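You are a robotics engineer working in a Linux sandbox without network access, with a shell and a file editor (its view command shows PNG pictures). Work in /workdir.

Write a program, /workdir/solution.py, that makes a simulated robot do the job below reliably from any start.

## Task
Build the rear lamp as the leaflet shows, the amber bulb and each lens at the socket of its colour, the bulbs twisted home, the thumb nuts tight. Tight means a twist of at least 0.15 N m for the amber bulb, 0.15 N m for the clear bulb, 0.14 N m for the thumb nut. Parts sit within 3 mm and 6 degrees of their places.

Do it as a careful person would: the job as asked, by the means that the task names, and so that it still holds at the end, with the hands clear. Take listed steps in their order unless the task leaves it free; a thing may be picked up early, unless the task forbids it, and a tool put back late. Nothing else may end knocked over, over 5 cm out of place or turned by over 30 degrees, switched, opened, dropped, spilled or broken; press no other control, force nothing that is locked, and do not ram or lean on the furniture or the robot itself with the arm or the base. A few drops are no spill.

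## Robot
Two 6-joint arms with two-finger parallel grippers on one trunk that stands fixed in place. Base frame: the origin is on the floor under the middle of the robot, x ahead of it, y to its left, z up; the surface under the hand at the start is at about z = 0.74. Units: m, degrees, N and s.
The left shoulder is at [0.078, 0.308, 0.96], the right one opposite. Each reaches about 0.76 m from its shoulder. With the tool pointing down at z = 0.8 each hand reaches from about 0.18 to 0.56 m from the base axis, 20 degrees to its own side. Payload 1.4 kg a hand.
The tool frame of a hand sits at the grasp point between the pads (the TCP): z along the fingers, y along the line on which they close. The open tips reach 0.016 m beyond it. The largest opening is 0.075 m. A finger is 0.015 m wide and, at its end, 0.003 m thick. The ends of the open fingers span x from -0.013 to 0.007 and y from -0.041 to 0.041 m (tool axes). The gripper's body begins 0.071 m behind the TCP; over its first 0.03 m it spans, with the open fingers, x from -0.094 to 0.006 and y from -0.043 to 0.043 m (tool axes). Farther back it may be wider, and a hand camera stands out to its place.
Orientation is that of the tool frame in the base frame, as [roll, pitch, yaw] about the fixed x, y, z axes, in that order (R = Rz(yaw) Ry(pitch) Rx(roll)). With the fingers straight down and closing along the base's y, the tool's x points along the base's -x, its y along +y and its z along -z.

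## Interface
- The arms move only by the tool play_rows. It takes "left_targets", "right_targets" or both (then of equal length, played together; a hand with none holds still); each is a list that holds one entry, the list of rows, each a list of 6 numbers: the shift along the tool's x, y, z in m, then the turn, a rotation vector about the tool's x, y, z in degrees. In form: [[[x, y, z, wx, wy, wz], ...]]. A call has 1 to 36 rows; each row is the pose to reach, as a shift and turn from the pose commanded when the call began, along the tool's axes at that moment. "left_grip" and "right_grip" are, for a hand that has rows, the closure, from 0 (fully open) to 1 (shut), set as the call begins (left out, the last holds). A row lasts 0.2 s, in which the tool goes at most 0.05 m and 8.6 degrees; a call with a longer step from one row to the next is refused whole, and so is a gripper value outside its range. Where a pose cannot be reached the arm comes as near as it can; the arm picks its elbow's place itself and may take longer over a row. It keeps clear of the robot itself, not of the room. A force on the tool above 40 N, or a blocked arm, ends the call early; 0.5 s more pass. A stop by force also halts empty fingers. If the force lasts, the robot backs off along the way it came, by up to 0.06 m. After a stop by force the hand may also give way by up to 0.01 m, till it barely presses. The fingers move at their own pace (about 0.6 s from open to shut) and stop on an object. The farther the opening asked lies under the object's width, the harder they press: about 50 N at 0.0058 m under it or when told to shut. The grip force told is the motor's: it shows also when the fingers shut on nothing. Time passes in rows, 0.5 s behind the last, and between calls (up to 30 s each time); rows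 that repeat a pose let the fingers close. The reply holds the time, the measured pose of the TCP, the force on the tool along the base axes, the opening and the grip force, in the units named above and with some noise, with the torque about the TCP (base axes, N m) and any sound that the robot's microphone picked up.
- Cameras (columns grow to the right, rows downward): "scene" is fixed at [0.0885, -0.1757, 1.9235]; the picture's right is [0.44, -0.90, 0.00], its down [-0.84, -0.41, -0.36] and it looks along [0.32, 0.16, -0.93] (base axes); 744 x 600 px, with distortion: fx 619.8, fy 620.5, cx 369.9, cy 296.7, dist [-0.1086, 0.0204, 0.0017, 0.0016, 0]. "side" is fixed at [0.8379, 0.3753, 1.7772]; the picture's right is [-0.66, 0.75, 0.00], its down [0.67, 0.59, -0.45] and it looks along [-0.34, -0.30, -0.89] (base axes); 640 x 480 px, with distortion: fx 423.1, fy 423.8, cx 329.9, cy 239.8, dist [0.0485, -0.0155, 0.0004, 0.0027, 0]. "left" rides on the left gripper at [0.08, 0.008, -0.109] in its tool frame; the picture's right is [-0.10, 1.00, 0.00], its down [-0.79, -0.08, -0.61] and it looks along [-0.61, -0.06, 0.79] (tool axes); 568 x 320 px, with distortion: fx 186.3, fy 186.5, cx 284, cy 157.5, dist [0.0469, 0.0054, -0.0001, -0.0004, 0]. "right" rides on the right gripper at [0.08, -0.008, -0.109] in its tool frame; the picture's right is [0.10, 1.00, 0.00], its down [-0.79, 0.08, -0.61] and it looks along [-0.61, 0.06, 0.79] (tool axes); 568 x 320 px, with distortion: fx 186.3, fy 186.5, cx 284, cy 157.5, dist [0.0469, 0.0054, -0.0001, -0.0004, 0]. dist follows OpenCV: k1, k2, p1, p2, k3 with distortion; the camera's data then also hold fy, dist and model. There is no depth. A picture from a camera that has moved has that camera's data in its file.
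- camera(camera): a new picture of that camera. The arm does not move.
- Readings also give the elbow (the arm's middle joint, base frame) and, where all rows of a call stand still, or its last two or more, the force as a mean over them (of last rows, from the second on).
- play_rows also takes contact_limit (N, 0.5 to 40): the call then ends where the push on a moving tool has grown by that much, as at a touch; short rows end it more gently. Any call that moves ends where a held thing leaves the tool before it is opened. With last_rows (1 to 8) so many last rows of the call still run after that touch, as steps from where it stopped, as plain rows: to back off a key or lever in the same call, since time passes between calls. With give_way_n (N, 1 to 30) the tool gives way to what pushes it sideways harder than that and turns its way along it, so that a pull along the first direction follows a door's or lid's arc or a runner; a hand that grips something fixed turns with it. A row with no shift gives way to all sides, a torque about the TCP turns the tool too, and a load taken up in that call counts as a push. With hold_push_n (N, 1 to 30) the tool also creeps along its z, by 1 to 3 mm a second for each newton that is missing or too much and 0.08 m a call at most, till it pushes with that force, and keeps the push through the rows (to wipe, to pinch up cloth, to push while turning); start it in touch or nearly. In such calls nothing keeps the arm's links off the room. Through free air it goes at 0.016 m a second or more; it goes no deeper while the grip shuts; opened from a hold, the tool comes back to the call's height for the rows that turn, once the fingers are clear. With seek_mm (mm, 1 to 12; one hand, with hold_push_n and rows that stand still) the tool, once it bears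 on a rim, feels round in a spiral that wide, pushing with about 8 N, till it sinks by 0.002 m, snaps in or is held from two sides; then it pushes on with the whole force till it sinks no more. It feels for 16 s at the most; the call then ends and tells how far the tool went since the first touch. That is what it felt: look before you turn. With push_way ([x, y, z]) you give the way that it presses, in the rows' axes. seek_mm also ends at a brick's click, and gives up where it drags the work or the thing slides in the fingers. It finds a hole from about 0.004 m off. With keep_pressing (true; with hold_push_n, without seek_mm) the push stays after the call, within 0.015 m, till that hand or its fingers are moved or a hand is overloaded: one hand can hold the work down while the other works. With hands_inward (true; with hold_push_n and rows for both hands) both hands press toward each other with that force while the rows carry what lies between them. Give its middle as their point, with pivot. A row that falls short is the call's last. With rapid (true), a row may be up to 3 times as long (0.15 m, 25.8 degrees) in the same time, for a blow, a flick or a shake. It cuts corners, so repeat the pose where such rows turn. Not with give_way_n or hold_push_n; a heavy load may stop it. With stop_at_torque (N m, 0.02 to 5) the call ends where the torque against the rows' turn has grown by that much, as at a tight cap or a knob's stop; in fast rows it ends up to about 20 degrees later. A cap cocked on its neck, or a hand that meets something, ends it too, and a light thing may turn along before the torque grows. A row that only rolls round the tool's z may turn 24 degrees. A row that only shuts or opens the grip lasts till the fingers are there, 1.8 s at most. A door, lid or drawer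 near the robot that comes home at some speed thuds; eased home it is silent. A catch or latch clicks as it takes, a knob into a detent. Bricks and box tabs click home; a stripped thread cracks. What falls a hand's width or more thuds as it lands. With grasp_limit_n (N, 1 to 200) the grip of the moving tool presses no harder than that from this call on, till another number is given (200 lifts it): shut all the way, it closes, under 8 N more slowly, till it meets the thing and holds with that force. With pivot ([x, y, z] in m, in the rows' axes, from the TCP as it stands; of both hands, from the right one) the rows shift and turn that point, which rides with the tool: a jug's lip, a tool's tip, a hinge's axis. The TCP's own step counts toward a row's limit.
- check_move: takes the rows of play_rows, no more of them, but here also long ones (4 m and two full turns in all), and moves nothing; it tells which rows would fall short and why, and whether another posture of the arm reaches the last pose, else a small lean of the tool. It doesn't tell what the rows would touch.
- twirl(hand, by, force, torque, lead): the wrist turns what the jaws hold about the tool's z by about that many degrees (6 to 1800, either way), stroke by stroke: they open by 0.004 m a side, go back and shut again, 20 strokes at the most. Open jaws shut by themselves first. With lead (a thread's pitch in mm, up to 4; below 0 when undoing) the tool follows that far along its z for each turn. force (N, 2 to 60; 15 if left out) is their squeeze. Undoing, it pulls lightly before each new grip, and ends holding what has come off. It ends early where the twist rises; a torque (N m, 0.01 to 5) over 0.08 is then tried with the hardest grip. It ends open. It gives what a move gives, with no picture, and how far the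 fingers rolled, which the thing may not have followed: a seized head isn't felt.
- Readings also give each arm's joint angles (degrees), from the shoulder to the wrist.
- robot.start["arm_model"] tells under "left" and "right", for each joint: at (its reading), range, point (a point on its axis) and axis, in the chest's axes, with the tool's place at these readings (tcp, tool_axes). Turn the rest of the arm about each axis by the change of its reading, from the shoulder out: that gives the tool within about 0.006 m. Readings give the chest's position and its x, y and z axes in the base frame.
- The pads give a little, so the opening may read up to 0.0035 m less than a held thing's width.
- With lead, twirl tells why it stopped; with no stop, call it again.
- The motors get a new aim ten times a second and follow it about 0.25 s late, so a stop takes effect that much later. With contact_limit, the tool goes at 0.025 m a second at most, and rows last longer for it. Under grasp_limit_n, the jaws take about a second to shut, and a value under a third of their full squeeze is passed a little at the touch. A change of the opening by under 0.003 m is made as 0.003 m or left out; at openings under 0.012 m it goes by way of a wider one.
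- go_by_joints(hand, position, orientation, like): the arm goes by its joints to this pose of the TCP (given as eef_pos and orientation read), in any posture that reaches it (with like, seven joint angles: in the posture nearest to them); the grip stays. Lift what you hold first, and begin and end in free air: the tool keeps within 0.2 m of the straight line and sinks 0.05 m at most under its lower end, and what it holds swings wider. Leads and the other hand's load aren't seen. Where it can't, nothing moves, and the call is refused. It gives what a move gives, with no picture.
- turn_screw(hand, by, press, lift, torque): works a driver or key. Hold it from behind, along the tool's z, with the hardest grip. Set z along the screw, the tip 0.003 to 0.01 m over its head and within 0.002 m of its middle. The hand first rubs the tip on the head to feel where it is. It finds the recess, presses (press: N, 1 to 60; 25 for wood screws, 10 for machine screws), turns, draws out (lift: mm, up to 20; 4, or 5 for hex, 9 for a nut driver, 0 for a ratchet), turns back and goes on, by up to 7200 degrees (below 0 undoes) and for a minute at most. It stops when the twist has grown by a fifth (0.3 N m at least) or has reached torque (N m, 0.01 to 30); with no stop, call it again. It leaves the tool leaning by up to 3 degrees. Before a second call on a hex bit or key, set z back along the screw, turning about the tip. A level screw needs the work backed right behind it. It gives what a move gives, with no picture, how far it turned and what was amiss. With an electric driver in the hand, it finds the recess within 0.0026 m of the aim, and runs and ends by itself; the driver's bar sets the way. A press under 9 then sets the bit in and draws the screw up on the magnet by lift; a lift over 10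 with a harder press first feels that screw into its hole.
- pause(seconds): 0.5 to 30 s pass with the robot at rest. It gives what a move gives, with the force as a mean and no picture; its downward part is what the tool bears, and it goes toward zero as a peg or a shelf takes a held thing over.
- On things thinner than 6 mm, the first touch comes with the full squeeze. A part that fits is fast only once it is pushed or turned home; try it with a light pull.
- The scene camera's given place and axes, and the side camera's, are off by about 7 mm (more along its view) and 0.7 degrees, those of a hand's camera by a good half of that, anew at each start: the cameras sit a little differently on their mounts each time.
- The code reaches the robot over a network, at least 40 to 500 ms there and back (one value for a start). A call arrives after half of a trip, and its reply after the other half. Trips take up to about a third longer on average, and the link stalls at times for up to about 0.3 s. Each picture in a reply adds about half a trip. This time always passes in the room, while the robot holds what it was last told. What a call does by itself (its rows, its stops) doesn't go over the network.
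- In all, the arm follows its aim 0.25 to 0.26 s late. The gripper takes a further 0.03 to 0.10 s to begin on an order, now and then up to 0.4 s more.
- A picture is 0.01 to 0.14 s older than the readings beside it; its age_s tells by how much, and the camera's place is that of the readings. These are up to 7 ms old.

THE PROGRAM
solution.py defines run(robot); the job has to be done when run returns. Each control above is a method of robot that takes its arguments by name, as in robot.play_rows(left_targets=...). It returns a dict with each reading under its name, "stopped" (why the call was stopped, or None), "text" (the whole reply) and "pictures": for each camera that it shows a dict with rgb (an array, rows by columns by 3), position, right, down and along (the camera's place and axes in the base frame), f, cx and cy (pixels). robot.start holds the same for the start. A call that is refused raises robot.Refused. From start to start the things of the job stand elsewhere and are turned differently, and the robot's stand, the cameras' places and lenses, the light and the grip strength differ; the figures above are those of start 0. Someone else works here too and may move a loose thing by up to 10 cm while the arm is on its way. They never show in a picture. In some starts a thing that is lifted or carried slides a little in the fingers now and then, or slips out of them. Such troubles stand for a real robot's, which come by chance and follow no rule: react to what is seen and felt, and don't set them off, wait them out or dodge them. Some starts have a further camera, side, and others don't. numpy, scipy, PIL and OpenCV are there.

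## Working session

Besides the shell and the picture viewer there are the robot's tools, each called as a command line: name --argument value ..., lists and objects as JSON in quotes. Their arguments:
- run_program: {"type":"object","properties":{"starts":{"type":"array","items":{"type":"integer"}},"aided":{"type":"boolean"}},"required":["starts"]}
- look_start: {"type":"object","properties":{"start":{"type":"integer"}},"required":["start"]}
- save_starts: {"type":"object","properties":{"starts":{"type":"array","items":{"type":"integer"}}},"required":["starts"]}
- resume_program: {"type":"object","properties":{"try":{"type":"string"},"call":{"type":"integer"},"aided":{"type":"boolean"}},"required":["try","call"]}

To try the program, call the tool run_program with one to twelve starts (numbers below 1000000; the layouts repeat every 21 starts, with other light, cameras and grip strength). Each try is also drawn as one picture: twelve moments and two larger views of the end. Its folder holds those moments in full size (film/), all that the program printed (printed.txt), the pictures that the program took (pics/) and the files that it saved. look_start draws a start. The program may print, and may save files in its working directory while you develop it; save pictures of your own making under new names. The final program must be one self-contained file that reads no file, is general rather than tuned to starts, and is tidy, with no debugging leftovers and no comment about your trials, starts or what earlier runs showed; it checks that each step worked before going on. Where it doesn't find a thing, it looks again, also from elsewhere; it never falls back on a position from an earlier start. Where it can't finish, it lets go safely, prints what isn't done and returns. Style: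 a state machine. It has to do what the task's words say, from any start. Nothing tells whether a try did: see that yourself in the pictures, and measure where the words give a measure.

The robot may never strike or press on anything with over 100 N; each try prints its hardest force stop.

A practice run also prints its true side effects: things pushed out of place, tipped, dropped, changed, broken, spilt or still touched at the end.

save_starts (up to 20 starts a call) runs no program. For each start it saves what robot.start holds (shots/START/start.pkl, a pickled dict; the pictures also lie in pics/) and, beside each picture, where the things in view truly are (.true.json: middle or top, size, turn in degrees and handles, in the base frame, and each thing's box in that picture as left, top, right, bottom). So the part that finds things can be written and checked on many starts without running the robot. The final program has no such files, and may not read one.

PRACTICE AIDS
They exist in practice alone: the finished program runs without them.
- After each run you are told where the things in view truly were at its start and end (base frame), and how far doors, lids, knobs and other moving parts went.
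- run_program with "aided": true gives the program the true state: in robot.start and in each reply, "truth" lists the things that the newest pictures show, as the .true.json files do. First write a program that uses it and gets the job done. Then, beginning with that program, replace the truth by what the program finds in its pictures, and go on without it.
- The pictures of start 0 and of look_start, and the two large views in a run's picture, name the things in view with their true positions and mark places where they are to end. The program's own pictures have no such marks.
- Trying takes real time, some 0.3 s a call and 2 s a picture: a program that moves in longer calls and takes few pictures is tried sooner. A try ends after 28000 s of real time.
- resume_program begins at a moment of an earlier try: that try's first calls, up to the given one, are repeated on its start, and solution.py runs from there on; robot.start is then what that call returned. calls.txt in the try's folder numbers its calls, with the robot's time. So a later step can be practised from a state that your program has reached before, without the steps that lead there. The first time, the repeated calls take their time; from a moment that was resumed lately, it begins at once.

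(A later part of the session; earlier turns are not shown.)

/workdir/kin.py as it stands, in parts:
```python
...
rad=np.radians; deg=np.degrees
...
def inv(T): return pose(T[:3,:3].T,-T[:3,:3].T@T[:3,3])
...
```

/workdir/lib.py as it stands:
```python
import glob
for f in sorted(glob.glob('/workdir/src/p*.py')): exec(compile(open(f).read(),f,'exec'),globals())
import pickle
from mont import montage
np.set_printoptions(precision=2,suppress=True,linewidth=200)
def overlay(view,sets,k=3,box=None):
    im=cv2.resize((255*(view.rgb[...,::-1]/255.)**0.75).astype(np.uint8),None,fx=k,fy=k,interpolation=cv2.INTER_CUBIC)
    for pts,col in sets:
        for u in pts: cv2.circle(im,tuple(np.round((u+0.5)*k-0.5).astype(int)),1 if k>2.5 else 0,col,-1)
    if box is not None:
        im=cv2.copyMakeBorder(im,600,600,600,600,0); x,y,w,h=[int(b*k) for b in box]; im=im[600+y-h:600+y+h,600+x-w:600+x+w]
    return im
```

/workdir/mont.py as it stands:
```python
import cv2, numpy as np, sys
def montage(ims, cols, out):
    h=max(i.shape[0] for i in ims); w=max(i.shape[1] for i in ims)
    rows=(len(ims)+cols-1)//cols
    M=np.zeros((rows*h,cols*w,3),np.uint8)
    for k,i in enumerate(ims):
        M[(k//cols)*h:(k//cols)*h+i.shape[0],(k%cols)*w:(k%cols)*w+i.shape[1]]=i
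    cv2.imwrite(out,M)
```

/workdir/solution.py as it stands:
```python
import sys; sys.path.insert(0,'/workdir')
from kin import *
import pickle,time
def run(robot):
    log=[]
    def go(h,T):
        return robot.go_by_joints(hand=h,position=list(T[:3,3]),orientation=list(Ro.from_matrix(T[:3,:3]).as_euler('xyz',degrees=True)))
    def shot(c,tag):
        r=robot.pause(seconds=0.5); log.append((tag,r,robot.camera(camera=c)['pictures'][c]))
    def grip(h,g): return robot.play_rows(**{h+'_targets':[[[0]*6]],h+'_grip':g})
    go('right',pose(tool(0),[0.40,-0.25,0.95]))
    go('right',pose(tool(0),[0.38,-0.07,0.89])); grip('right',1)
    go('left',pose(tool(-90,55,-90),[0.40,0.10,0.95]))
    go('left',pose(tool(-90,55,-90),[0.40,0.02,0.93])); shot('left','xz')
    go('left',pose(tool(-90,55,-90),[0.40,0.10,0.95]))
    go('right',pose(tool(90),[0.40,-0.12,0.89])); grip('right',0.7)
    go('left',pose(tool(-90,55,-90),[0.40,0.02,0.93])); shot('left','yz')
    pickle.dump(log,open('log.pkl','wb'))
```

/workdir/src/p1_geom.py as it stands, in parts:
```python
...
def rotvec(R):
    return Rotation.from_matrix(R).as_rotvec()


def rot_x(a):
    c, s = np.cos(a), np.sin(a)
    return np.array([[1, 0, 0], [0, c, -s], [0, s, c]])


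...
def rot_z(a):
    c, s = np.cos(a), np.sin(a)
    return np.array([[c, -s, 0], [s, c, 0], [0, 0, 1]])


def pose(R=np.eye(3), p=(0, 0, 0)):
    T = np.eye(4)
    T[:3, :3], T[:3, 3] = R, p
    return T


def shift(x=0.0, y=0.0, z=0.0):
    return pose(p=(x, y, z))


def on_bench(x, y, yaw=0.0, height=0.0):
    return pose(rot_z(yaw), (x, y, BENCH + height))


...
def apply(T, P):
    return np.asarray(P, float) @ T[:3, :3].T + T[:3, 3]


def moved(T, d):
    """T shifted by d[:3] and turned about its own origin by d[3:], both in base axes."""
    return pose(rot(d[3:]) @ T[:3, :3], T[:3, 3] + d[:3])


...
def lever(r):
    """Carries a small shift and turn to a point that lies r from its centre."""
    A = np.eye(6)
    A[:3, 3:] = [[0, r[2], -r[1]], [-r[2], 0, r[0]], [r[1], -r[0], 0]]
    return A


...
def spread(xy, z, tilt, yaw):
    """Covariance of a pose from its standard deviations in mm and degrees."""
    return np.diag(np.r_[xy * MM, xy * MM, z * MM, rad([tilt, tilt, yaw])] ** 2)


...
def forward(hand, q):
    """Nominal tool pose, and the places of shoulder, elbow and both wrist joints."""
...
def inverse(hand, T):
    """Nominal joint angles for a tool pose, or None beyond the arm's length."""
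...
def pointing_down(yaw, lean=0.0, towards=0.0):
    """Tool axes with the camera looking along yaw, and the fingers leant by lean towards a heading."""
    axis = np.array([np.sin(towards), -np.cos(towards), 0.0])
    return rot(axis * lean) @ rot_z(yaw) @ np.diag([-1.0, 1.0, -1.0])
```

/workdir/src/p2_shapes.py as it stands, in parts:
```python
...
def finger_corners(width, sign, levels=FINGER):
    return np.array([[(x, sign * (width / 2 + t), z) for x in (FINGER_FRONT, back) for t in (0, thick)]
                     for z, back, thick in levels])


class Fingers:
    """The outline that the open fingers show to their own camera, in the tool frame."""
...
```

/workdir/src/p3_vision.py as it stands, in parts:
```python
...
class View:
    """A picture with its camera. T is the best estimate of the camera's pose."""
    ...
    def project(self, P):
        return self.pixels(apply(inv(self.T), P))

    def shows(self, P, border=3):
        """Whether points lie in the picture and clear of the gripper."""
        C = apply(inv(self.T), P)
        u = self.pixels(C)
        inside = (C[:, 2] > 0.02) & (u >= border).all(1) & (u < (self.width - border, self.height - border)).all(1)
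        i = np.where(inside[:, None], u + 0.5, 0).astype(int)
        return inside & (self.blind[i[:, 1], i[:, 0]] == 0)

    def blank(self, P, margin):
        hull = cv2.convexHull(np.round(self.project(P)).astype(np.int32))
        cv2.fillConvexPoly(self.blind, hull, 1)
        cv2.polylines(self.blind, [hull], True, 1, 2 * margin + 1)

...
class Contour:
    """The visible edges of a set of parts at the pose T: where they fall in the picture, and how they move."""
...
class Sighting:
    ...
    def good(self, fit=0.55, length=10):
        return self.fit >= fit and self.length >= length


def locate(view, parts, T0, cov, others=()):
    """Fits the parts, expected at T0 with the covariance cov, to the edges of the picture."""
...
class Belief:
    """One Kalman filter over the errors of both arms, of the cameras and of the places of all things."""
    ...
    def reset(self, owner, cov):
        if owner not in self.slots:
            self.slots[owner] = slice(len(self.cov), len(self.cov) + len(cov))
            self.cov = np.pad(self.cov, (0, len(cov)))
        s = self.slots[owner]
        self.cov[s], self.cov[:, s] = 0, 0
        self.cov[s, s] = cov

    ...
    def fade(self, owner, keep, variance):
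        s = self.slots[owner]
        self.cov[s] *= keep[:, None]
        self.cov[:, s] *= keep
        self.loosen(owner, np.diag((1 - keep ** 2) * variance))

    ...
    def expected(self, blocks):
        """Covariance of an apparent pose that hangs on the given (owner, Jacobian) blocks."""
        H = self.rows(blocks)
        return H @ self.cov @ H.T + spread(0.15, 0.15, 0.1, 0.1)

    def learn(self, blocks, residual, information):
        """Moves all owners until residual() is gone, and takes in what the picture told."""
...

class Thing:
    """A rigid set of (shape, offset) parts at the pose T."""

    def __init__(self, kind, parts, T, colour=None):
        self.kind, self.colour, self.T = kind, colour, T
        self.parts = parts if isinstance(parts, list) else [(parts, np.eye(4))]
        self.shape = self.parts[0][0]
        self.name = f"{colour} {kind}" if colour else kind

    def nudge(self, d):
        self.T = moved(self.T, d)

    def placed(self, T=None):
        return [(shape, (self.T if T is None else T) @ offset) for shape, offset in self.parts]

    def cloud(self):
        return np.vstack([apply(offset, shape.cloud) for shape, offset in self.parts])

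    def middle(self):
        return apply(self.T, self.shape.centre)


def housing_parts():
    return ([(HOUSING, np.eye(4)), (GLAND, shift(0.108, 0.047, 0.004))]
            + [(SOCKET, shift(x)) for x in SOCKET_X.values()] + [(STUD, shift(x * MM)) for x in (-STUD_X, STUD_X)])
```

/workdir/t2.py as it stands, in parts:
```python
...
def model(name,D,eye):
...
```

```bash
cd /workdir; mkdir -p exp; python3 - <<'E'
import re
s=open('src/p3_vision.py').read()
i=s.index('class Thing:')
s=s[:i]+'''class Thing:
    """A rigid set of (shape, offset) parts. It rides on its parent (an arm or a thing), if it has one."""

    def __init__(self, belief, kind, parts, T, cov, colour=None):
        self.belief, self.kind, self.colour = belief, kind, colour
        self.parts = parts if isinstance(parts, list) else [(parts, np.eye(4))]
        self.shape = self.parts[0][0]
        self.name = f"{colour} {kind}" if colour else kind
        self.put(T, cov)

    def put(self, T, cov, parent=None):
        self.parent, self.local = parent, T if parent is None else inv(parent.T) @ T
        axes = np.kron(np.eye(2), self.frame()[:3, :3])
        self.belief.reset(self, axes.T @ cov @ axes)

    def frame(self):
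        return np.eye(4) if self.parent is None else self.parent.T

    @property
    def T(self):
        return self.frame() @ self.local

    def nudge(self, d):
        self.local = moved(self.local, d)

    def loosen(self, cov):
        axes = np.kron(np.eye(2), self.frame()[:3, :3])
        self.belief.loosen(self, axes.T @ cov @ axes)

    def blocks(self):
        """How its pose hangs on the unknowns of the belief."""
        own = [(self, np.kron(np.eye(2), self.frame()[:3, :3]))]
        if self.parent is None:
            return own
        carry = lever(self.T[:3, 3] - self.parent.T[:3, 3])
        return own + [(owner, carry @ block) for owner, block in self.parent.blocks()]

    def placed(self):
        T = self.T
        return [(shape, T @ offset) for shape, offset in self.parts]

    def cloud(self):
        return np.vstack([apply(offset, shape.cloud) for shape, offset in self.parts])

    def middle(self):
        return apply(self.T, self.shape.centre)


def housing_parts():
    return ([(HOUSING, np.eye(4)), (GLAND, shift(0.108, 0.047, 0.004))]
            + [(SOCKET, shift(x)) for x in SOCKET_X.values()] + [(STUD, shift(x * MM)) for x in (-STUD_X, STUD_X)])


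'''
open('src/p3_vision.py','w').write(s)
E
cat > src/p4_arm.py <<'E'
# ---------------------------------------------------------------- an arm

# The errors of an arm: zeros and gains of its joints, their sag, its foot, its camera's mount, and a rest that drifts.
ZERO, GAIN, SAG, FOOT, MOUNT, DRIFT = (slice(*ends) for ends in itertools.pairwise((0, 6, 12, 15, 21, 27, 33)))
DRIFT_VARIANCE = np.diag(spread(0.6, 0.6, 0.1, 0.1))
MID_POSTURE = rad([0, 35, 95, 50, 0, 0])
BACKLASH = rad([0.12, 0.08, 0.04, 0.03, 0.06, 0.08])
ROWS, ROW_TIME = 36, 0.2


def overhang(q):
    """How far the hand stands out from the shoulder, the elbow and the wrist."""
    return np.cumsum([0.2 * np.sin(q[1:4].sum()), FOREARM * np.sin(q[1] + q[2] - ELBOW_BEND),
                      UPPER_ARM * np.sin(q[1])])[::-1]


def eased(length, step):
    """Fractions of a way that start and end gently and advance by step at most."""
    n = 1
    while True:
        pace = np.minimum(np.minimum(np.arange(1, n + 1), np.arange(n, 0, -1)) / 3, 1)
        if pace.sum() * step >= length:
            return np.cumsum(pace) / pace.sum()
        n += 1


class Arm:
    """Joint readings q, the true tool pose T that they stand for, and moves that allow for the joints' friction."""

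    def __init__(self, robot, hand, belief):
        self.robot, self.hand, self.belief = robot, hand, belief
        self.errors, self.play_taken = np.zeros(DRIFT.stop), np.zeros(6)
        self.q, self.held = None, None
        self.read(robot.start)
        self.aim = self.q.copy()
        self.mount = inv(forward(hand, self.q)[0]) @ View(robot.start["pictures"][hand]).told
        self.drag_scale = np.ones((2, 6))
        self.seen_at = self.q.copy()
        belief.reset(self, self.prior())

    def prior(self):
        sigma = np.r_[rad([1, 1, 1, 4, 4, 4]), [0.006] * 6, rad([0.8] * 3), [7 * MM] * 3, rad([0.3, 0.3, 0.01]),
                      [3 * MM] * 3, rad([0.4] * 3), np.sqrt(DRIFT_VARIANCE)]
        # The wrong zeros turn the hand, but leave its tip near its place.
        mix, T = np.eye(len(sigma)), forward(self.hand, MID_POSTURE)[0]
        for j, dq in enumerate(np.eye(6) * 1e-5):
            mix[FOOT, j][:3] = -gap(T, forward(self.hand, MID_POSTURE + dq)[0])[:3] / 1e-5
        return mix @ np.diag(sigma ** 2) @ mix.T

    # The model of the arm

    def slip(self, q, errors):
        """True joint angles less their readings."""
        d = errors[ZERO] + errors[GAIN] * (q - MID_POSTURE)
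        d[1:4] += errors[SAG] * (overhang(q) - overhang(MID_POSTURE))
        return d

    def foot(self, errors):
        home = pose(p=ARM_BASE[self.hand])
        return moved(home, errors[FOOT]) @ inv(home)

    def tool(self, errors):
        q = self.q - self.play_taken + self.slip(self.q, errors)
        return moved(self.foot(errors) @ forward(self.hand, q)[0], errors[DRIFT])

    def camera(self, errors):
        return self.tool(errors) @ moved(self.mount, errors[MOUNT])

    def true_joints(self, T):
        return inverse(self.hand, inv(self.foot(self.errors)) @ moved(T, -self.errors[DRIFT]))

    def reading_for(self, T):
        q = self.true_joints(T)
        return None if q is None else q - self.slip(q - self.slip(q, self.errors), self.errors)

    def jacobian(self, model):
        T = model(self.errors)
        return np.array([gap(T, model(self.errors + d)) for d in np.eye(len(self.errors)) * 1e-6]).T / 1e-6

    def blocks(self):
        return [(self, self.jacobian(self.tool))]

    def nudge(self, d):
        self.errors = self.errors + d
        self.T = self.tool(self.errors)

    # Readings

    def read(self, reply):
        hand = self.hand
        turn = Rotation.from_euler("xyz", reply[f"{hand}_orientation"], degrees=True).as_matrix()
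        j, flip = reply[f"{hand}_joint angles"], -SIDE[hand]
        told = rad([flip * j[0], j[1], j[3], j[4], flip * (j[5] - 90), flip * j[6]])
        fine = inverse(hand, pose(turn, reply[f"{hand}_eef_pos"]))
        self.set_joints(fine if fine is not None and np.abs(fine - told).max() < rad(0.4) else told)
        self.width, self.squeeze = reply[f"{hand}_grip_width"], reply[f"{hand}_gripper_force"]
        self.force, self.moment = np.array(reply[f"{hand}_contact_force"]), np.array(reply[f"{hand}_moment"])
        self.reply = reply
        return reply

    def set_joints(self, q):
        if self.q is not None:
            self.play_taken = np.clip(self.play_taken + q - self.q, -BACKLASH, BACKLASH)
        self.q = q
        self.T = self.tool(self.errors)

    def picture(self):
        view = View(self.robot.camera(camera=self.hand)["pictures"][self.hand])
        keep = np.ones(len(self.errors))
        keep[DRIFT] = np.exp(-norm((self.q - self.seen_at) * (1, 1, 1, 0.5, 0.5, 0.3)) / rad(40))
        self.belief.fade(self, keep, np.r_[np.zeros(DRIFT.start), DRIFT_VARIANCE])
        self.nudge(self.errors * (keep - 1))
        self.seen_at = self.q.copy()
        view.T = self.camera(self.errors)
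        return view

    # Moves

    def drag(self, q, way):
        """How far the aim must lead joints that turn the given way."""
        load = np.abs(overhang(q))
        size = rad([0.35, 0.3 + 2.6 * load[0], 0.35 + 1.1 * load[1], 0.7, 0.7, 0.7])
        return way * size * np.where(way > 0, *self.drag_scale)

    def play(self, aims, grip=None, **options):
        """Plays rows of joint aims; gives the last reply."""
        for first in range(0, len(aims), ROWS):
            start = inv(forward(self.hand, self.aim)[0])
            steps = [start @ forward(self.hand, q)[0] for q in aims[first:first + ROWS]]
            rows = [[*map(float, D[:3, 3]), *map(float, deg(rotvec(D[:3, :3])))] for D in steps]
            if grip is not None:
                options[f"{self.hand}_grip"] = float(np.clip(1 - grip / OPENING, 0, 1))
            reply = self.read(self.robot.play_rows(**{f"{self.hand}_targets": [rows]}, **options))
            self.aim = aims[first:first + ROWS][-1]
            if reply["stopped"]:
                break
        return reply

    def follow(self, path, learn=True, **options):
        """Takes the joints through the given readings, leading each by its friction."""
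        aims, lead, at, way = [], self.aim - self.q, self.q.copy(), np.zeros(6)
        for q in path:
            turning = np.abs(q - at) > rad(0.08)
            way = np.where(turning, np.sign(q - at), way)
            at = np.where(turning, q, at)
            aims.append(np.where(way == 0, self.aim, q + self.drag(q, way) + way * BACKLASH))
        reply = self.play(aims, **options)
        if learn and not reply["stopped"]:
            size = (self.aim - self.q) / self.drag(self.q, np.where(way == 0, 1, way))
            for j in np.nonzero(way)[0]:
                k = int(way[j] < 0)
                self.drag_scale[k, j] *= 1 + 0.3 * np.clip(size[j] - 1, -0.5, 0.5)
        return reply

    def travel(self, goal, speed=0.2, **options):
        """Goes straight through joint space to the readings goal."""
        samples = [forward(self.hand, self.q + t * (goal - self.q))[0] for t in np.linspace(0, 1, 13)]
        steps = np.array([gap(A, B) for A, B in itertools.pairwise(samples)])
        length = 12 * np.maximum(norm(steps[:, :3], axis=1), 0.38 * norm(steps[:, 3:], axis=1)).max()
        return self.follow([self.q + t * (goal - self.q) for t in eased(length, speed * ROW_TIME)], **options)

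    def line(self, T, speed):
        d = gap(self.T, T)
        length = max(norm(d[:3]), 0.2 * norm(d[3:]))
        return [self.reading_for(moved(self.T, t * d)) for t in eased(length, speed * ROW_TIME)]

    def glide(self, T, speed=0.06, **options):
        """Takes the tool along a straight line to the true pose T."""
        return self.follow(self.line(T, speed), **options)

    def resync(self):
        """Makes the aim known again, after a call that moved it by itself. Needs free air."""
        T = forward(self.hand, self.q)[0]
        self.aim = self.q.copy()
        self.read(self.robot.go_by_joints(hand=self.hand, position=T[:3, 3].tolist(),
                                          orientation=Rotation.from_matrix(T[:3, :3]).as_euler("xyz", True).tolist()))

    def set_grip(self, width, force=None):
        options = {} if force is None else {"grasp_limit_n": force}
        return self.play([self.aim], grip=width, **options)


E
cat > build.py <<'E'
import glob,sys
parts=[open(f).read() for f in sorted(glob.glob('/workdir/src/p*.py'))]
s=''.join(parts).rstrip()+'\n'
for f in sys.argv[1:]: s+='\n\n'+open(f).read()
open('/workdir/solution.py','w').write(s); compile(s,'solution.py','exec'); print(len(s.splitlines()),'lines')
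E
python3 -V
cat > exp/lag.py <<'E'
import pickle
def run(robot):
    B=Belief(); rng=np.random.default_rng(0); log=[]
    for h in HANDS:
        a=Arm(robot,h,B); a.resync()
        for n in range(14):
            while True:
                T=pose(pointing_down(rad(rng.uniform(-90,90)),rad(rng.uniform(0,30))*(rng.random()<.5),rng.uniform(-1,1)),[rng.uniform(.3,.55),SIDE[h]*rng.uniform(.05,.4),.92])
                q=a.reading_for(T); q2=a.reading_for(shift(z=-.05)@T)
                if q is not None and q2 is not None and all((x>JOINT_LOW+.05).all() and (x<JOINT_HIGH-.05).all() for x in(q,q2)): break
            def rec(tag,T,f):
                q0=a.q.copy(); r=f(); log.append((h,tag,q0,a.q.copy(),a.aim.copy(),gap(T,a.T),a.drag_scale.copy(),r['stopped'],a.force))
            rec('travel',T,lambda:a.travel(q))
            rec('fix1',T,lambda:a.glide(T))
            for k,dz in enumerate((.025,.04,.05)):
                G=shift(z=-dz)@T; rec('down%d'%k,G,lambda:a.glide(G,.04))
            for k in range(3): rec('fix%d'%(k+2),G,lambda:a.glide(G,.04))
            rec('up',T,lambda:a.glide(T))
        a.travel(a.reading_for(pose(pointing_down(0),[.25,SIDE[h]*.5,.96])))
    pickle.dump(log,open('log.pkl','wb'))
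    print(a.reply['text'])
E
python3 build.py exp/lag.py
```

```text
Python 3.13.15
813 lines
```

run_program --starts '[0,5,9]'

```text
start 0: the program ran to its end; ended at 386 s after 256 calls; force stops 0; side effects: none; picture: runs/008_start0/film.png
truly, at the start (base frame, m): lamp housing middle [0.462, -0.117, 0.764], turned 173.0 degrees; reflector bowl middle [0.479, 0.098, 0.756], turned -64.0 degrees; amber lens middle [0.442, -0.479, 0.759], turned 168.0 degrees; reflector bowl middle [0.584, 0.096, 0.756], turned 13.0 degrees; red lens middle [0.444, -0.245, 0.759], turned 2.0 degrees; reflector bowl middle [0.579, -0.001, 0.756], turned -159.0 degrees; clear lens middle [0.427, -0.356, 0.759], turned -78.0 degrees; blue seal middle [0.65, 0.306, 0.758], turned -89.0 degrees; chrome bezel middle [0.584, -0.371, 0.76], turned -100.0 degrees; amber bulb middle [0.326, 0.207, 0.751], turned 19.0 degrees; clear bulb middle [0.314, 0.299, 0.751], turned 114.0 degrees; clear bulb middle [0.319, 0.421, 0.751], turned 124.0 degrees; thumb nut middle [0.36, -0.216, 0.747], turned -160.0 degrees; thumb nut middle [0.349, -0.401, 0.747], turned 122.0 degrees; bulb block middle [0.383, 0.276, 0.748], turned -90.0 degrees; reflector block middle [0.478, 0.306, 0.747], turned -90.0 degrees
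truly, at the end (base frame, m): lamp housing middle [0.462, -0.117, 0.764], turned 173.0 degrees; reflector bowl middle [0.479, 0.098, 0.756], turned -64.0 degrees; amber lens middle [0.442, -0.479, 0.759], turned 168.0 degrees; reflector bowl middle [0.584, 0.096, 0.756], turned 13.0 degrees; red lens middle [0.444, -0.245, 0.759], turned 2.0 degrees; reflector bowl middle [0.579, -0.001, 0.756], turned -159.0 degrees; clear lens middle [0.427, -0.356, 0.759], turned -78.0 degrees; blue seal middle [0.65, 0.306, 0.758], turned -89.0 degrees; chrome bezel middle [0.584, -0.371, 0.76], turned -100.0 degrees; amber bulb middle [0.326, 0.207, 0.751], turned 19.0 degrees; clear bulb middle [0.314, 0.299, 0.751], turned 114.0 degrees; clear bulb middle [0.319, 0.421, 0.751], turned 124.0 degrees; thumb nut middle [0.36, -0.216, 0.747], turned -160.0 degrees; thumb nut middle [0.349, -0.401, 0.747], turned 122.0 degrees; bulb block middle [0.383, 0.276, 0.748], turned -90.0 degrees; reflector block middle [0.478, 0.306, 0.747], turned -90.0 degrees
time_s: 386.4
left_eef_pos: [0.2459, 0.503, 0.9616]
left_orientation: [178.8, 0.1, 179.9]
left_contact_force: [1.5, 0.9, 0.0]
left_moment: [-0.01, 0.06, 0.0]
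left_grip_width: 0.0749
left_gripper_force: 0.1
left_joint angles: [-41.0, 6.9, 0.0, 101.5, 70.7, 90.8, -41.2]
left_elbow: [0.099, 0.334, 1.2219]
right_eef_pos: [0.2499, -0.4993, 0.9599]
right_orientation: [-179.9, 0.0, -179.8]
right_contact_force: [4.4, -2.9, 1.0]
right_moment: [-0.06, 0.02, 0.04]
right_grip_width: 0.0749
right_gripper_force: 0.1
right_joint angles: [-40.4, 7.8, 0.0, 100.9, 71.3, 90.1, -40.6]
right_elbow: [0.1019, -0.3361, 1.2221]
right joints allow a turn about the tool's z of: [170.0, -80.0]
chest position: [0.0, -0.0003, 0.96]
chest axes: [[1.0, 0.0, 0.0], [0.0, 1.0, 0.0], [0.0, 0.0, 1.0]]

start 5: the program ran to its end; ended at 378 s after 256 calls; force stops 0; side effects: none; picture: runs/008_start5/film.png
truly, at the start (base frame, m): lamp housing middle [0.561, -0.042, 0.764], turned -148.0 degrees; reflector bowl middle [0.564, 0.414, 0.756], turned -112.0 degrees; amber lens middle [0.462, -0.534, 0.759], turned -139.0 degrees; reflector bowl middle [0.465, 0.425, 0.756], turned 161.0 degrees; red lens middle [0.432, -0.276, 0.759], turned 1.0 degrees; reflector bowl middle [0.588, 0.16, 0.764], turned -151.0 degrees; clear lens middle [0.548, -0.26, 0.759], turned -97.0 degrees; blue seal middle [0.771, 0.267, 0.758], turned -116.0 degrees; chrome bezel middle [0.665, -0.382, 0.76], turned -85.0 degrees; amber bulb middle [0.367, 0.244, 0.751], turned 101.0 degrees; clear bulb middle [0.363, 0.176, 0.751], turned 93.0 degrees; clear bulb middle [0.456, 0.273, 0.769], turned -99.0 degrees; thumb nut middle [0.435, -0.364, 0.747], turned -122.0 degrees; thumb nut middle [0.506, -0.365, 0.747], turned -41.0 degrees; bulb block middle [0.447, 0.216, 0.748], turned -99.0 degrees; reflector block middle [0.566, 0.273, 0.747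], turned -85.0 degrees
truly, at the end (base frame, m): lamp housing middle [0.561, -0.042, 0.764], turned -148.0 degrees; reflector bowl middle [0.564, 0.414, 0.756], turned -112.0 degrees; amber lens middle [0.462, -0.534, 0.759], turned -139.0 degrees; reflector bowl middle [0.465, 0.425, 0.756], turned 161.0 degrees; red lens middle [0.432, -0.276, 0.759], turned 1.0 degrees; reflector bowl middle [0.588, 0.16, 0.764], turned -151.0 degrees; clear lens middle [0.548, -0.26, 0.759], turned -97.0 degrees; blue seal middle [0.771, 0.267, 0.758], turned -116.0 degrees; chrome bezel middle [0.665, -0.382, 0.76], turned -85.0 degrees; amber bulb middle [0.367, 0.244, 0.751], turned 101.0 degrees; clear bulb middle [0.363, 0.176, 0.751], turned 93.0 degrees; clear bulb middle [0.456, 0.273, 0.769], turned -99.0 degrees; thumb nut middle [0.435, -0.364, 0.747], turned -122.0 degrees; thumb nut middle [0.506, -0.365, 0.747], turned -41.0 degrees; bulb block middle [0.447, 0.216, 0.748], turned -99.0 degrees; reflector block middle [0.566, 0.273, 0.747], turned -85.0 degrees
time_s: 377.6
left_eef_pos: [0.249, 0.4999, 0.9616]
left_orientation: [179.6, 0.9, 179.9]
left_contact_force: [-0.2, 0.3, 0.7]
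left_moment: [-0.01, -0.01, 0.04]
left_grip_width: 0.075
left_gripper_force: 0.1
left_joint angles: [-40.8, 6.9, 0.0, 101.3, 70.9, 89.7, -40.9]
left_elbow: [0.0991, 0.334, 1.2221]
right_eef_pos: [0.249, -0.5, 0.9607]
right_orientation: [179.8, -0.2, 179.7]
right_contact_force: [3.9, -2.6, 1.4]
right_moment: [-0.04, -0.01, 0.03]
right_grip_width: 0.075
right_gripper_force: 0.1
right_joint angles: [-40.7, 8.1, 0.0, 100.4, 71.8, 90.0, -40.4]
right_elbow: [0.1031, -0.337, 1.2211]
right joints allow a turn about the tool's z of: [170.0, -80.0]
chest position: [-0.0, -0.0001, 0.96]
chest axes: [[1.0, 0.0, 0.0], [0.0, 1.0, 0.0], [0.0, 0.0, 1.0]]

start 9: the program ran to its end; ended at 412 s after 256 calls; force stops 0; side effects: none; picture: runs/008_start9/film.png
truly, at the start (base frame, m): lamp housing middle [0.581, 0.001, 0.764], turned -93.0 degrees; reflector bowl middle [0.588, 0.503, 0.756], turned -58.0 degrees; amber lens middle [0.485, -0.482, 0.759], turned 52.0 degrees; reflector bowl middle [0.459, 0.037, 0.756], turned 105.0 degrees; red lens middle [0.579, -0.24, 0.759], turned -80.0 degrees; reflector bowl middle [0.725, 0.129, 0.756], turned 21.0 degrees; clear lens middle [0.545, -0.365, 0.759], turned -118.0 degrees; blue seal middle [0.71, 0.34, 0.758], turned -96.0 degrees; chrome bezel middle [0.73, -0.377, 0.76], turned -94.0 degrees; amber bulb middle [0.417, 0.343, 0.751], turned -117.0 degrees; clear bulb middle [0.459, 0.12, 0.751], turned -177.0 degrees; clear bulb middle [0.487, 0.445, 0.751], turned -49.0 degrees; thumb nut middle [0.438, -0.185, 0.747], turned 118.0 degrees; thumb nut middle [0.437, -0.255, 0.747], turned 46.0 degrees; bulb block middle [0.483, 0.276, 0.748], turned -90.0 degrees; reflector block middle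 [0.578, 0.306, 0.747], turned -90.0 degrees
truly, at the end (base frame, m): lamp housing middle [0.581, 0.001, 0.764], turned -93.0 degrees; reflector bowl middle [0.588, 0.503, 0.756], turned -58.0 degrees; amber lens middle [0.485, -0.482, 0.759], turned 52.0 degrees; reflector bowl middle [0.459, 0.037, 0.756], turned 105.0 degrees; red lens middle [0.579, -0.24, 0.759], turned -80.0 degrees; reflector bowl middle [0.725, 0.129, 0.756], turned 21.0 degrees; clear lens middle [0.545, -0.365, 0.759], turned -118.0 degrees; blue seal middle [0.71, 0.34, 0.758], turned -96.0 degrees; chrome bezel middle [0.73, -0.377, 0.76], turned -94.0 degrees; amber bulb middle [0.417, 0.343, 0.751], turned -117.0 degrees; clear bulb middle [0.459, 0.12, 0.751], turned -177.0 degrees; clear bulb middle [0.487, 0.445, 0.751], turned -49.0 degrees; thumb nut middle [0.438, -0.185, 0.747], turned 118.0 degrees; thumb nut middle [0.437, -0.255, 0.747], turned 46.0 degrees; bulb block middle [0.483, 0.276, 0.748], turned -90.0 degrees; reflector block middle [0.578, 0.306, 0.747], turned -90.0 degrees
time_s: 412.1
left_eef_pos: [0.2486, 0.503, 0.9648]
left_orientation: [178.7, 0.5, 179.8]
left_contact_force: [-0.1, -0.1, 0.1]
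left_moment: [0.01, -0.02, 0.01]
left_grip_width: 0.0749
left_gripper_force: 0.1
left_joint angles: [-40.7, 6.9, 0.0, 100.6, 71.2, 90.7, -40.9]
left_elbow: [0.0988, 0.3339, 1.2221]
right_eef_pos: [0.2499, -0.4998, 0.9609]
right_orientation: [179.7, 0.0, 179.9]
right_contact_force: [4.1, -1.6, 1.0]
right_moment: [-0.06, 0.01, 0.01]
right_grip_width: 0.0749
right_gripper_force: 0.0
right_joint angles: [-40.7, 8.0, 0.0, 100.4, 71.8, 89.7, -40.5]
right_elbow: [0.103, -0.3369, 1.221]
right joints allow a turn about the tool's z of: [170.0, -80.0]
chest position: [0.0001, 0.0001, 0.96]
chest axes: [[1.0, 0.0, 0.0], [0.0, 1.0, 0.0], [0.0, 0.0, 1.0]]
```

```bash
cd /workdir; cat > a1.py <<'E'
from lib import *
import sys
for d in sorted(glob.glob(f'runs/{sys.argv[1]}_start*')):
    L=pickle.load(open(d+'/log.pkl','rb'))
    for h in HANDS:
        print(d[5:],h,'scale',[l for l in L if l[0]==h][-1][6].ravel())
        o=[]
        for tag in dict.fromkeys(l[1] for l in L):
            E=np.array([l[5] for l in L if l[0]==h and l[1]==tag][2:])
            o.append(f"{tag} {np.median(norm(E[:,:2],axis=1))*1e3:.1f}/{norm(E[:,:2],axis=1).max()*1e3:.1f} z{np.abs(E[:,2]).max()*1e3:.1f}")
        print('    ',' | '.join(o))
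E
python3 a1.py 008; python3 - <<'E'
import sys; sys.path.insert(0,'/workdir')
from lib import *
L=pickle.load(open('/workdir/runs/008_start5/log.pkl','rb'))
for l in L[45:72]: print(l[1].ljust(6),'dq',deg(l[3]-l[2]),'lead',deg(l[4]-l[3]),'err',l[5][:3]*1e3,l[8])
E
```

```text
008_start0 left scale [1.01 1.03 1.06 1.06 0.71 1.05 0.82 0.94 1.65 1.2  0.84 0.86]
     travel 1.5/3.9 z3.8 | fix1 1.3/2.0 z0.9 | down0 1.1/2.4 z3.1 | down1 0.8/1.6 z2.5 | down2 0.7/2.3 z1.4 | fix2 1.3/2.3 z1.8 | fix3 1.0/3.7 z3.2 | fix4 0.9/2.7 z1.3 | up 1.1/2.4 z2.3
008_start0 right scale [0.75 0.73 1.02 0.76 0.83 0.55 0.42 1.07 1.37 0.61 0.92 0.87]
     travel 1.4/2.4 z1.5 | fix1 1.3/2.4 z2.1 | down0 1.0/2.3 z2.0 | down1 0.8/1.7 z1.8 | down2 1.1/1.6 z1.1 | fix2 1.4/3.0 z2.7 | fix3 0.9/1.8 z2.9 | fix4 1.0/1.6 z0.9 | up 0.8/3.4 z3.1
008_start5 left scale [0.54 0.88 1.03 0.87 0.88 0.81 0.57 1.17 1.24 1.05 1.11 0.86]
     travel 1.1/3.0 z1.4 | fix1 1.0/2.2 z1.5 | down0 1.1/1.6 z3.3 | down1 1.2/1.7 z1.3 | down2 0.9/1.7 z1.5 | fix2 0.7/1.5 z1.8 | fix3 0.7/2.7 z2.9 | fix4 0.5/2.6 z1.7 | up 0.7/1.4 z1.9
008_start5 right scale [0.75 0.94 0.91 0.91 1.09 0.73 1.04 1.04 1.63 1.06 0.85 0.78]
     travel 1.1/2.5 z1.5 | fix1 1.1/2.5 z1.9 | down0 1.0/1.9 z1.0 | down1 0.9/2.1 z1.7 | down2 0.8/1.9 z1.6 | fix2 0.8/2.0 z2.0 | fix3 1.1/1.7 z2.2 | fix4 0.9/4.0 z1.8 | up 0.6/1.3 z1.7
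008_start9 left scale [0.71 0.98 0.84 0.88 0.94 1.01 0.81 1.18 1.44 1.04 0.97 0.94]
     travel 1.0/4.1 z1.8 | fix1 0.9/1.5 z1.8 | down0 1.0/2.1 z1.1 | down1 0.7/1.6 z1.5 | down2 0.9/1.3 z1.4 | fix2 1.1/1.7 z1.9 | fix3 0.8/1.6 z1.3 | fix4 0.5/1.9 z2.8 | up 1.0/2.1 z2.7
008_start9 right scale [0.53 0.9  0.89 1.05 1.18 0.72 1.21 1.08 1.75 0.71 1.01 0.89]
     travel 1.0/2.6 z1.9 | fix1 1.5/2.2 z2.0 | down0 1.1/2.0 z3.2 | down1 0.7/1.6 z1.2 | down2 1.1/2.0 z1.4 | fix2 0.8/2.6 z1.9 | fix3 0.7/3.3 z3.0 | fix4 0.9/1.5 z1.0 | up 1.0/2.1 z3.3
travel dq [ 10.84 -32.29  46.08 -19.5   -8.13  -8.62] lead [ 0.41 -1.13  0.56 -1.29 -0.64 -0.47] err [-2.97 -0.65  1.08] [ 3.5 -2.2  0.7]
fix1   dq [ 0.13  0.16  0.08 -0.87  0.34  0.47] lead [ 0.29  1.09  0.49 -0.51  0.53  0.5 ] err [ 0.22 -0.84  0.56] [0.7 0.1 1.7]
down0  dq [-0.27  1.95  3.94 -5.25 -0.19 -0.22] lead [-0.03  0.66  0.67 -0.82 -0.79 -0.69] err [-0.67 -0.74 -0.95] [-1.1 -0.7  1.7]
down1  dq [ 0.25  1.04  2.09 -3.21 -0.06 -0.15] lead [ 0.34  0.66  0.85 -1.04 -0.73 -0.54] err [-0.38 -0.68  0.05] [-1.  -0.2  2.5]
down2  dq [-0.22  0.71  1.51 -2.48  0.04  0.3 ] lead [-0.04  0.74  0.8  -0.9  -0.77  0.51] err [ 0.12 -0.65  0.24] [0.2 0.3 2.4]
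fix2   dq [ 0.3  -0.1   0.19 -0.27 -0.02 -0.28] lead [ 0.29 -1.39  0.65 -0.67 -0.75 -0.59] err [ 0.19 -0.3  -0.56] [ 3.2 -1.5 -0.2]
fix3   dq [-0.22 -0.3  -0.04  0.23 -0.02  0.19] lead [-0.11 -1.08 -0.86  0.62 -0.73  0.57] err [-0.14 -0.24  0.69] [-0.7  0.3 -2.7]
fix4   dq [ 0.17  0.16 -0.22  0.25 -0.16 -0.15] lead [ 0.34  0.96 -0.64  0.37 -0.57 -0.63] err [-0.05  0.21  1.43] [-3.7 -0.2 -0.2]
up     dq [ 0.17 -3.39 -7.7  10.89  0.22 -0.1 ] lead [ 0.17 -1.34 -0.75  0.69  0.65 -0.52] err [0.61 0.41 0.05] [-0.4 -1.1 -3.4]
travel dq [-31.92  22.68 -30.6   13.04   3.72  14.59] lead [-0.09  1.35 -1.21  0.8   0.59  0.77] err [-1.1   0.3   0.43] [-4.2  4.3 -2. ]
fix1   dq [ 0.3   0.2  -0.25  0.25 -0.16  0.4 ] lead [ 0.26  1.26 -1.07  0.6  -0.74  0.43] err [-0.68  0.98  0.32] [-4.9  2.6 -2.1]
down0  dq [-0.34  0.85  4.41 -5.52 -0.06 -0.44] lead [-0.04  1.22  0.7  -0.69 -0.68 -0.54] err [ 0.17 -0.57  0.36] [-0.5  0.1  1. ]
down1  dq [ 0.3   0.86  2.33 -2.73  0.09  0.3 ] lead [ 0.28  1.07  0.73 -1.    0.69  0.5 ] err [-0.68  0.75 -0.34] [-0.4  0.1  1.8]
down2  dq [-0.23  0.49  1.47 -2.39  0.23 -0.22] lead [-0.1   1.1   0.71 -0.68  0.46 -0.6 ] err [ 0.17 -0.71 -0.33] [0.8 0.5 1.6]
fix2   dq [ 0.27 -0.24  0.29  0.07 -0.18  0.07] lead [ 0.23 -1.54  0.42  0.8  -0.82 -0.67] err [-0.68  0.61 -0.88] [ 4.7 -3.7  0.2]
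fix3   dq [-0.23  0.11 -0.38  0.3  -0.1  -0.13] lead [-0.16  1.22 -0.92  0.54 -0.72 -0.55] err [-0.25  0.58  0.4 ] [-3.2  3.4  0.1]
fix4   dq [-0.08  0.07 -0.07 -0.51 -0.07  0.23] lead [-0.08  1.15 -0.84 -0.5  -0.65  0.53] err [ 1.42 -0.94  0.26] [-3.6  3.4  0.4]
up     dq [ 0.35 -2.13 -8.31 10.71  0.34 -0.24] lead [ 0.16 -1.59 -0.86  0.62  0.5  -0.53] err [0.31 0.03 0.14] [ 1.3  0.2 -2.5]
travel dq [ 33.54 -18.37  25.71 -11.55   2.42  21.21] lead [ 0.18 -1.35  0.88 -1.04  0.86  0.85] err [-0.68  0.86  0.87] [ 4.  -1.4  0.5]
fix1   dq [-0.17  0.22  0.45 -0.6   0.43  0.42] lead [-0.22  0.97  0.47 -0.55  0.5   0.51] err [-0.53 -0.1  -1.51] [-1.1  0.2  1.2]
down0  dq [-0.03  1.24  4.07 -5.39 -0.41 -0.22] lead [-0.19  1.1   0.41 -0.57 -0.63 -0.62] err [-0.66  0.72 -0.54] [0.6 0.9 1.7]
down1  dq [-0.07  1.2   2.01 -3.06  0.15 -0.27] lead [-0.12  0.99  0.52 -0.73  0.71 -0.36] err [-0.69  0.27 -0.41] [-1.3 -0.2  1.4]
down2  dq [ 0.33  1.05  0.94 -1.86  0.21  0.33] lead [ 0.1   0.74  0.92 -1.06  0.51  0.64] err [ 0.13  0.24 -0.02] [-0.4 -0.2  2.3]
fix2   dq [-0.29 -0.46  0.45 -0.67 -0.24  0.2 ] lead [-0.19 -1.35  0.55 -0.49 -0.71  0.44] err [ 0.81  0.43 -0.37] [ 3.9 -0.1 -0.4]
fix3   dq [ 0.07  0.07 -0.08  0.21 -0.06 -0.13] lead [-0.26  1.04 -1.01  0.81 -0.65 -0.78] err [ 0.21  0.65 -0.3 ] [-4.4  0.9 -0.5]
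fix4   dq [-0.02  0.23 -0.34  0.47  0.22 -0.12] lead [-0.24  0.81 -0.66  0.38  0.61 -0.73] err [-0.01  0.32  0.37] [-4.6  1.1 -0.3]
up     dq [-0.02 -3.68 -7.54 10.6  -0.09 -0.23] lead [-0.21 -1.22 -0.84  0.61 -0.78 -0.49] err [0.73 0.08 1.21] [ 0.9  0.9 -2.4]
```

```bash
cd /workdir; cat > src/p5_world.py <<'E'
# ---------------------------------------------------------------- the world as known

class World:
    """Both arms and all things, kept up to date by pictures."""

    def __init__(self, robot):
        self.robot, self.belief = robot, Belief()
        self.arms = {hand: Arm(robot, hand, self.belief) for hand in HANDS}
        self.things = []

    def add(self, kind, parts, T, cov, colour=None):
        self.things.append(Thing(self.belief, kind, parts, T, cov, colour))
        return self.things[-1]

    def all(self, kind, colour=None):
        return [t for t in self.things if t.kind == kind and colour in (None, t.colour)]

    def one(self, kind, colour=None):
        return self.all(kind, colour)[0]

    def picture(self, arm):
        """A hand picture in which the gripper is marked as blind."""
        view = arm.picture()
        for sign in (1, -1):
            for near, far in itertools.pairwise(apply(arm.T, finger_corners(arm.width, sign))):
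                view.blank(np.vstack([near, far]), 3)
        view.blank(apply(arm.T, list(itertools.product((-0.094, 0.007), (-0.05, 0.05), (-0.07, -0.1)))), 5)
        return view

    def sight(self, arm, view, thing, slack=None):
        """Looks for a thing where it is expected, give or take the covariance slack."""
        view.T = arm.camera(arm.errors)
        cov = self.belief.expected(self.apparent(arm, thing)) + (0 if slack is None else slack)
        others = [part for t in self.things if t is not thing for part in t.placed()]
        return locate(view, thing.parts, thing.T, cov, others)

    def apparent(self, arm, thing):
        carry = lever(thing.T[:3, 3] - arm.camera(arm.errors)[:3, 3])
        return thing.blocks() + [(arm, -carry @ arm.jacobian(arm.camera))]

    def take_in(self, arm, view, thing, sighting):
        seen = inv(view.T) @ sighting.T
        self.belief.learn(self.apparent(arm, thing), lambda: gap(thing.T, arm.camera(arm.errors) @ seen),
                          sighting.information)


E
cat > e1.py <<'E'
from lib import *
import sys,time
class Fake:
    def __init__(s,st): s.start=st
    def camera(s,camera): return s.pic
def lying(x,y,yaw):
    R=rot_z(rad(yaw))@rot_x(rad(82)); return pose(R,np.array([x,y,.751])-R[:,2]*.025)
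def make(st):
    W=World(Fake(st)); c=spread(1,.3,.1,.5)
    W.add('housing',housing_parts(),on_bench(.4634,-.1103,rad(172.8)),c); W.add('seal',SEAL,on_bench(.6495,.3061,rad(-89),.017),c); W.add('bezel',BEZEL,on_bench(.584,-.3714,rad(-100.7),.017),c)
    W.add('lens',LENS['red'],on_bench(.444,-.245),c,'red'); W.add('lens',LENS['amber'],on_bench(.442,-.479),c,'amber'); W.add('rblock',REFLECTOR_BLOCK,on_bench(.4777,.3062,rad(-90)),c)
    return W
if __name__=='__main__':
  out=pickle.load(open('t4.pkl','rb')); keep=[]
  for run in('0','21','42'):
    st,L=pickle.load(open(f'runs/005_start{run}/log.pkl','rb')); W=make(st)
    for h in('right','left'):
        a=W.arms[h]; E=[]; t0=time.time()
        for l,o in list(zip([l for l in L if l[0]==h],out[run,h]))[:40]:
            a.read(l[3]); W.robot.pic=l[2]; v=W.picture(a); before=a.T.copy(); n=0
            for t in W.things:
                if v.shows(apply(t.T,t.cloud())).mean()<.5 or norm(t.middle()-v.T[:3,3])>.4: continue
                s=W.sight(a,v,t)
                if s.good(.6,30): W.take_in(a,v,t,s); n+=1
            if n: E.append(np.r_[norm(gap(before,a.T)[:3])*1e3,norm(gap(a.camera(a.errors),o['T'])[:3])*1e3])
        E=np.array(E); sd=np.sqrt(np.diag(W.belief.cov)[W.belief.slots[a]])
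        print(run,h,len(E),round(time.time()-t0),'s innov',E[:8,0],np.median(E[8:],0),'zero',deg(a.errors[ZERO]),'mount',a.errors[MOUNT][:3]*1e3,deg(a.errors[MOUNT][3:]),'sd',sd[MOUNT][:3]*1e3)
        keep.append((run,h,l[2]['pictures'][h],inv(a.T)@a.camera(a.errors),[x[2]['pictures'][h]['rgb'] for x in L if x[0]==h]))
  pickle.dump([(r,h,p,M,np.median(I,0).astype(np.uint8),np.percentile(I,85,axis=0).astype(np.uint8)) for r,h,p,M,I in keep],open('e1.pkl','wb'))
E
python3 e1.py
```

```text
0 right 38 4 s innov [10.04  5.65  3.15  2.58  1.86  0.88  1.32  1.16] [0.92 1.96] zero [-0.71  0.34  0.41  1.99 -0.91  2.95] mount [ 4.39 -0.32 -4.76] [ 0.12 -0.21 -0.03] sd [0.21 0.87 0.67]
0 left 34 3 s innov [9.23 1.78 8.13 0.96 4.44 2.24 1.13 3.01] [0.83 1.87] zero [ 0.97  0.02 -0.13 -5.06  2.59  0.51] mount [ 4.87 -1.88  0.08] [ 0.18 -0.05  0.05] sd [0.24 0.87 0.7 ]
21 right 38 4 s innov [6.55 2.35 2.87 3.19 2.25 1.69 1.57 1.51] [0.98 1.88] zero [-0.68  0.52  0.34  1.92 -0.9   3.06] mount [-1.42 -2.86 -3.89] [ 0.02 -0.32  0.16] sd [0.22 0.84 0.68]
21 left 33 3 s innov [8.02 1.34 5.61 1.25 1.94 1.56 1.71 2.41] [1.07 2.66] zero [ 0.91 -0.08  0.06 -5.17  2.5   0.52] mount [-0.39 -0.96 -0.94] [-0.2  -0.09  0.04] sd [0.25 0.85 0.72]
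42 right 38 4 s innov [7.18 4.16 3.21 3.29 1.74 1.08 1.1  1.67] [0.95 2.38] zero [-0.73  0.12  0.61  1.98 -0.89  3.47] mount [ 1.42  1.34 -5.27] [ 0.05 -0.23 -0.04] sd [0.21 0.86 0.68]
42 left 33 3 s innov [9.32 1.65 6.93 3.12 2.58 1.35 1.05 4.79] [0.94 2.22] zero [ 0.99 -0.03  0.07 -5.23  2.54  0.64] mount [-2.49  0.42  8.82] [ 0.04 -0.25 -0.01] sd [0.24 0.84 0.7 ]
```

```bash
cd /workdir; cat > e2.py <<'E'
from lib import *
K=pickle.load(open('e1.pkl','rb')); ims=[]
for r,h,p,M,med,hi in K[:4]:
    p=dict(p); p['rgb']=hi; v=View(p); v.T=M
    c=Contour(v,[(Fingers(.075),np.eye(4))],np.eye(4))
    cs=np.vstack([finger_corners(.075,s).reshape(-1,3) for s in(1,-1)])
    ims.append(overlay(v,[(c.at,(0,255,0)),(v.project(cs),(0,0,255))],3,(284,230,150,95)))
montage(ims,2,'v/m1.png')
E
python3 e2.py
```

```text
(no output)
```

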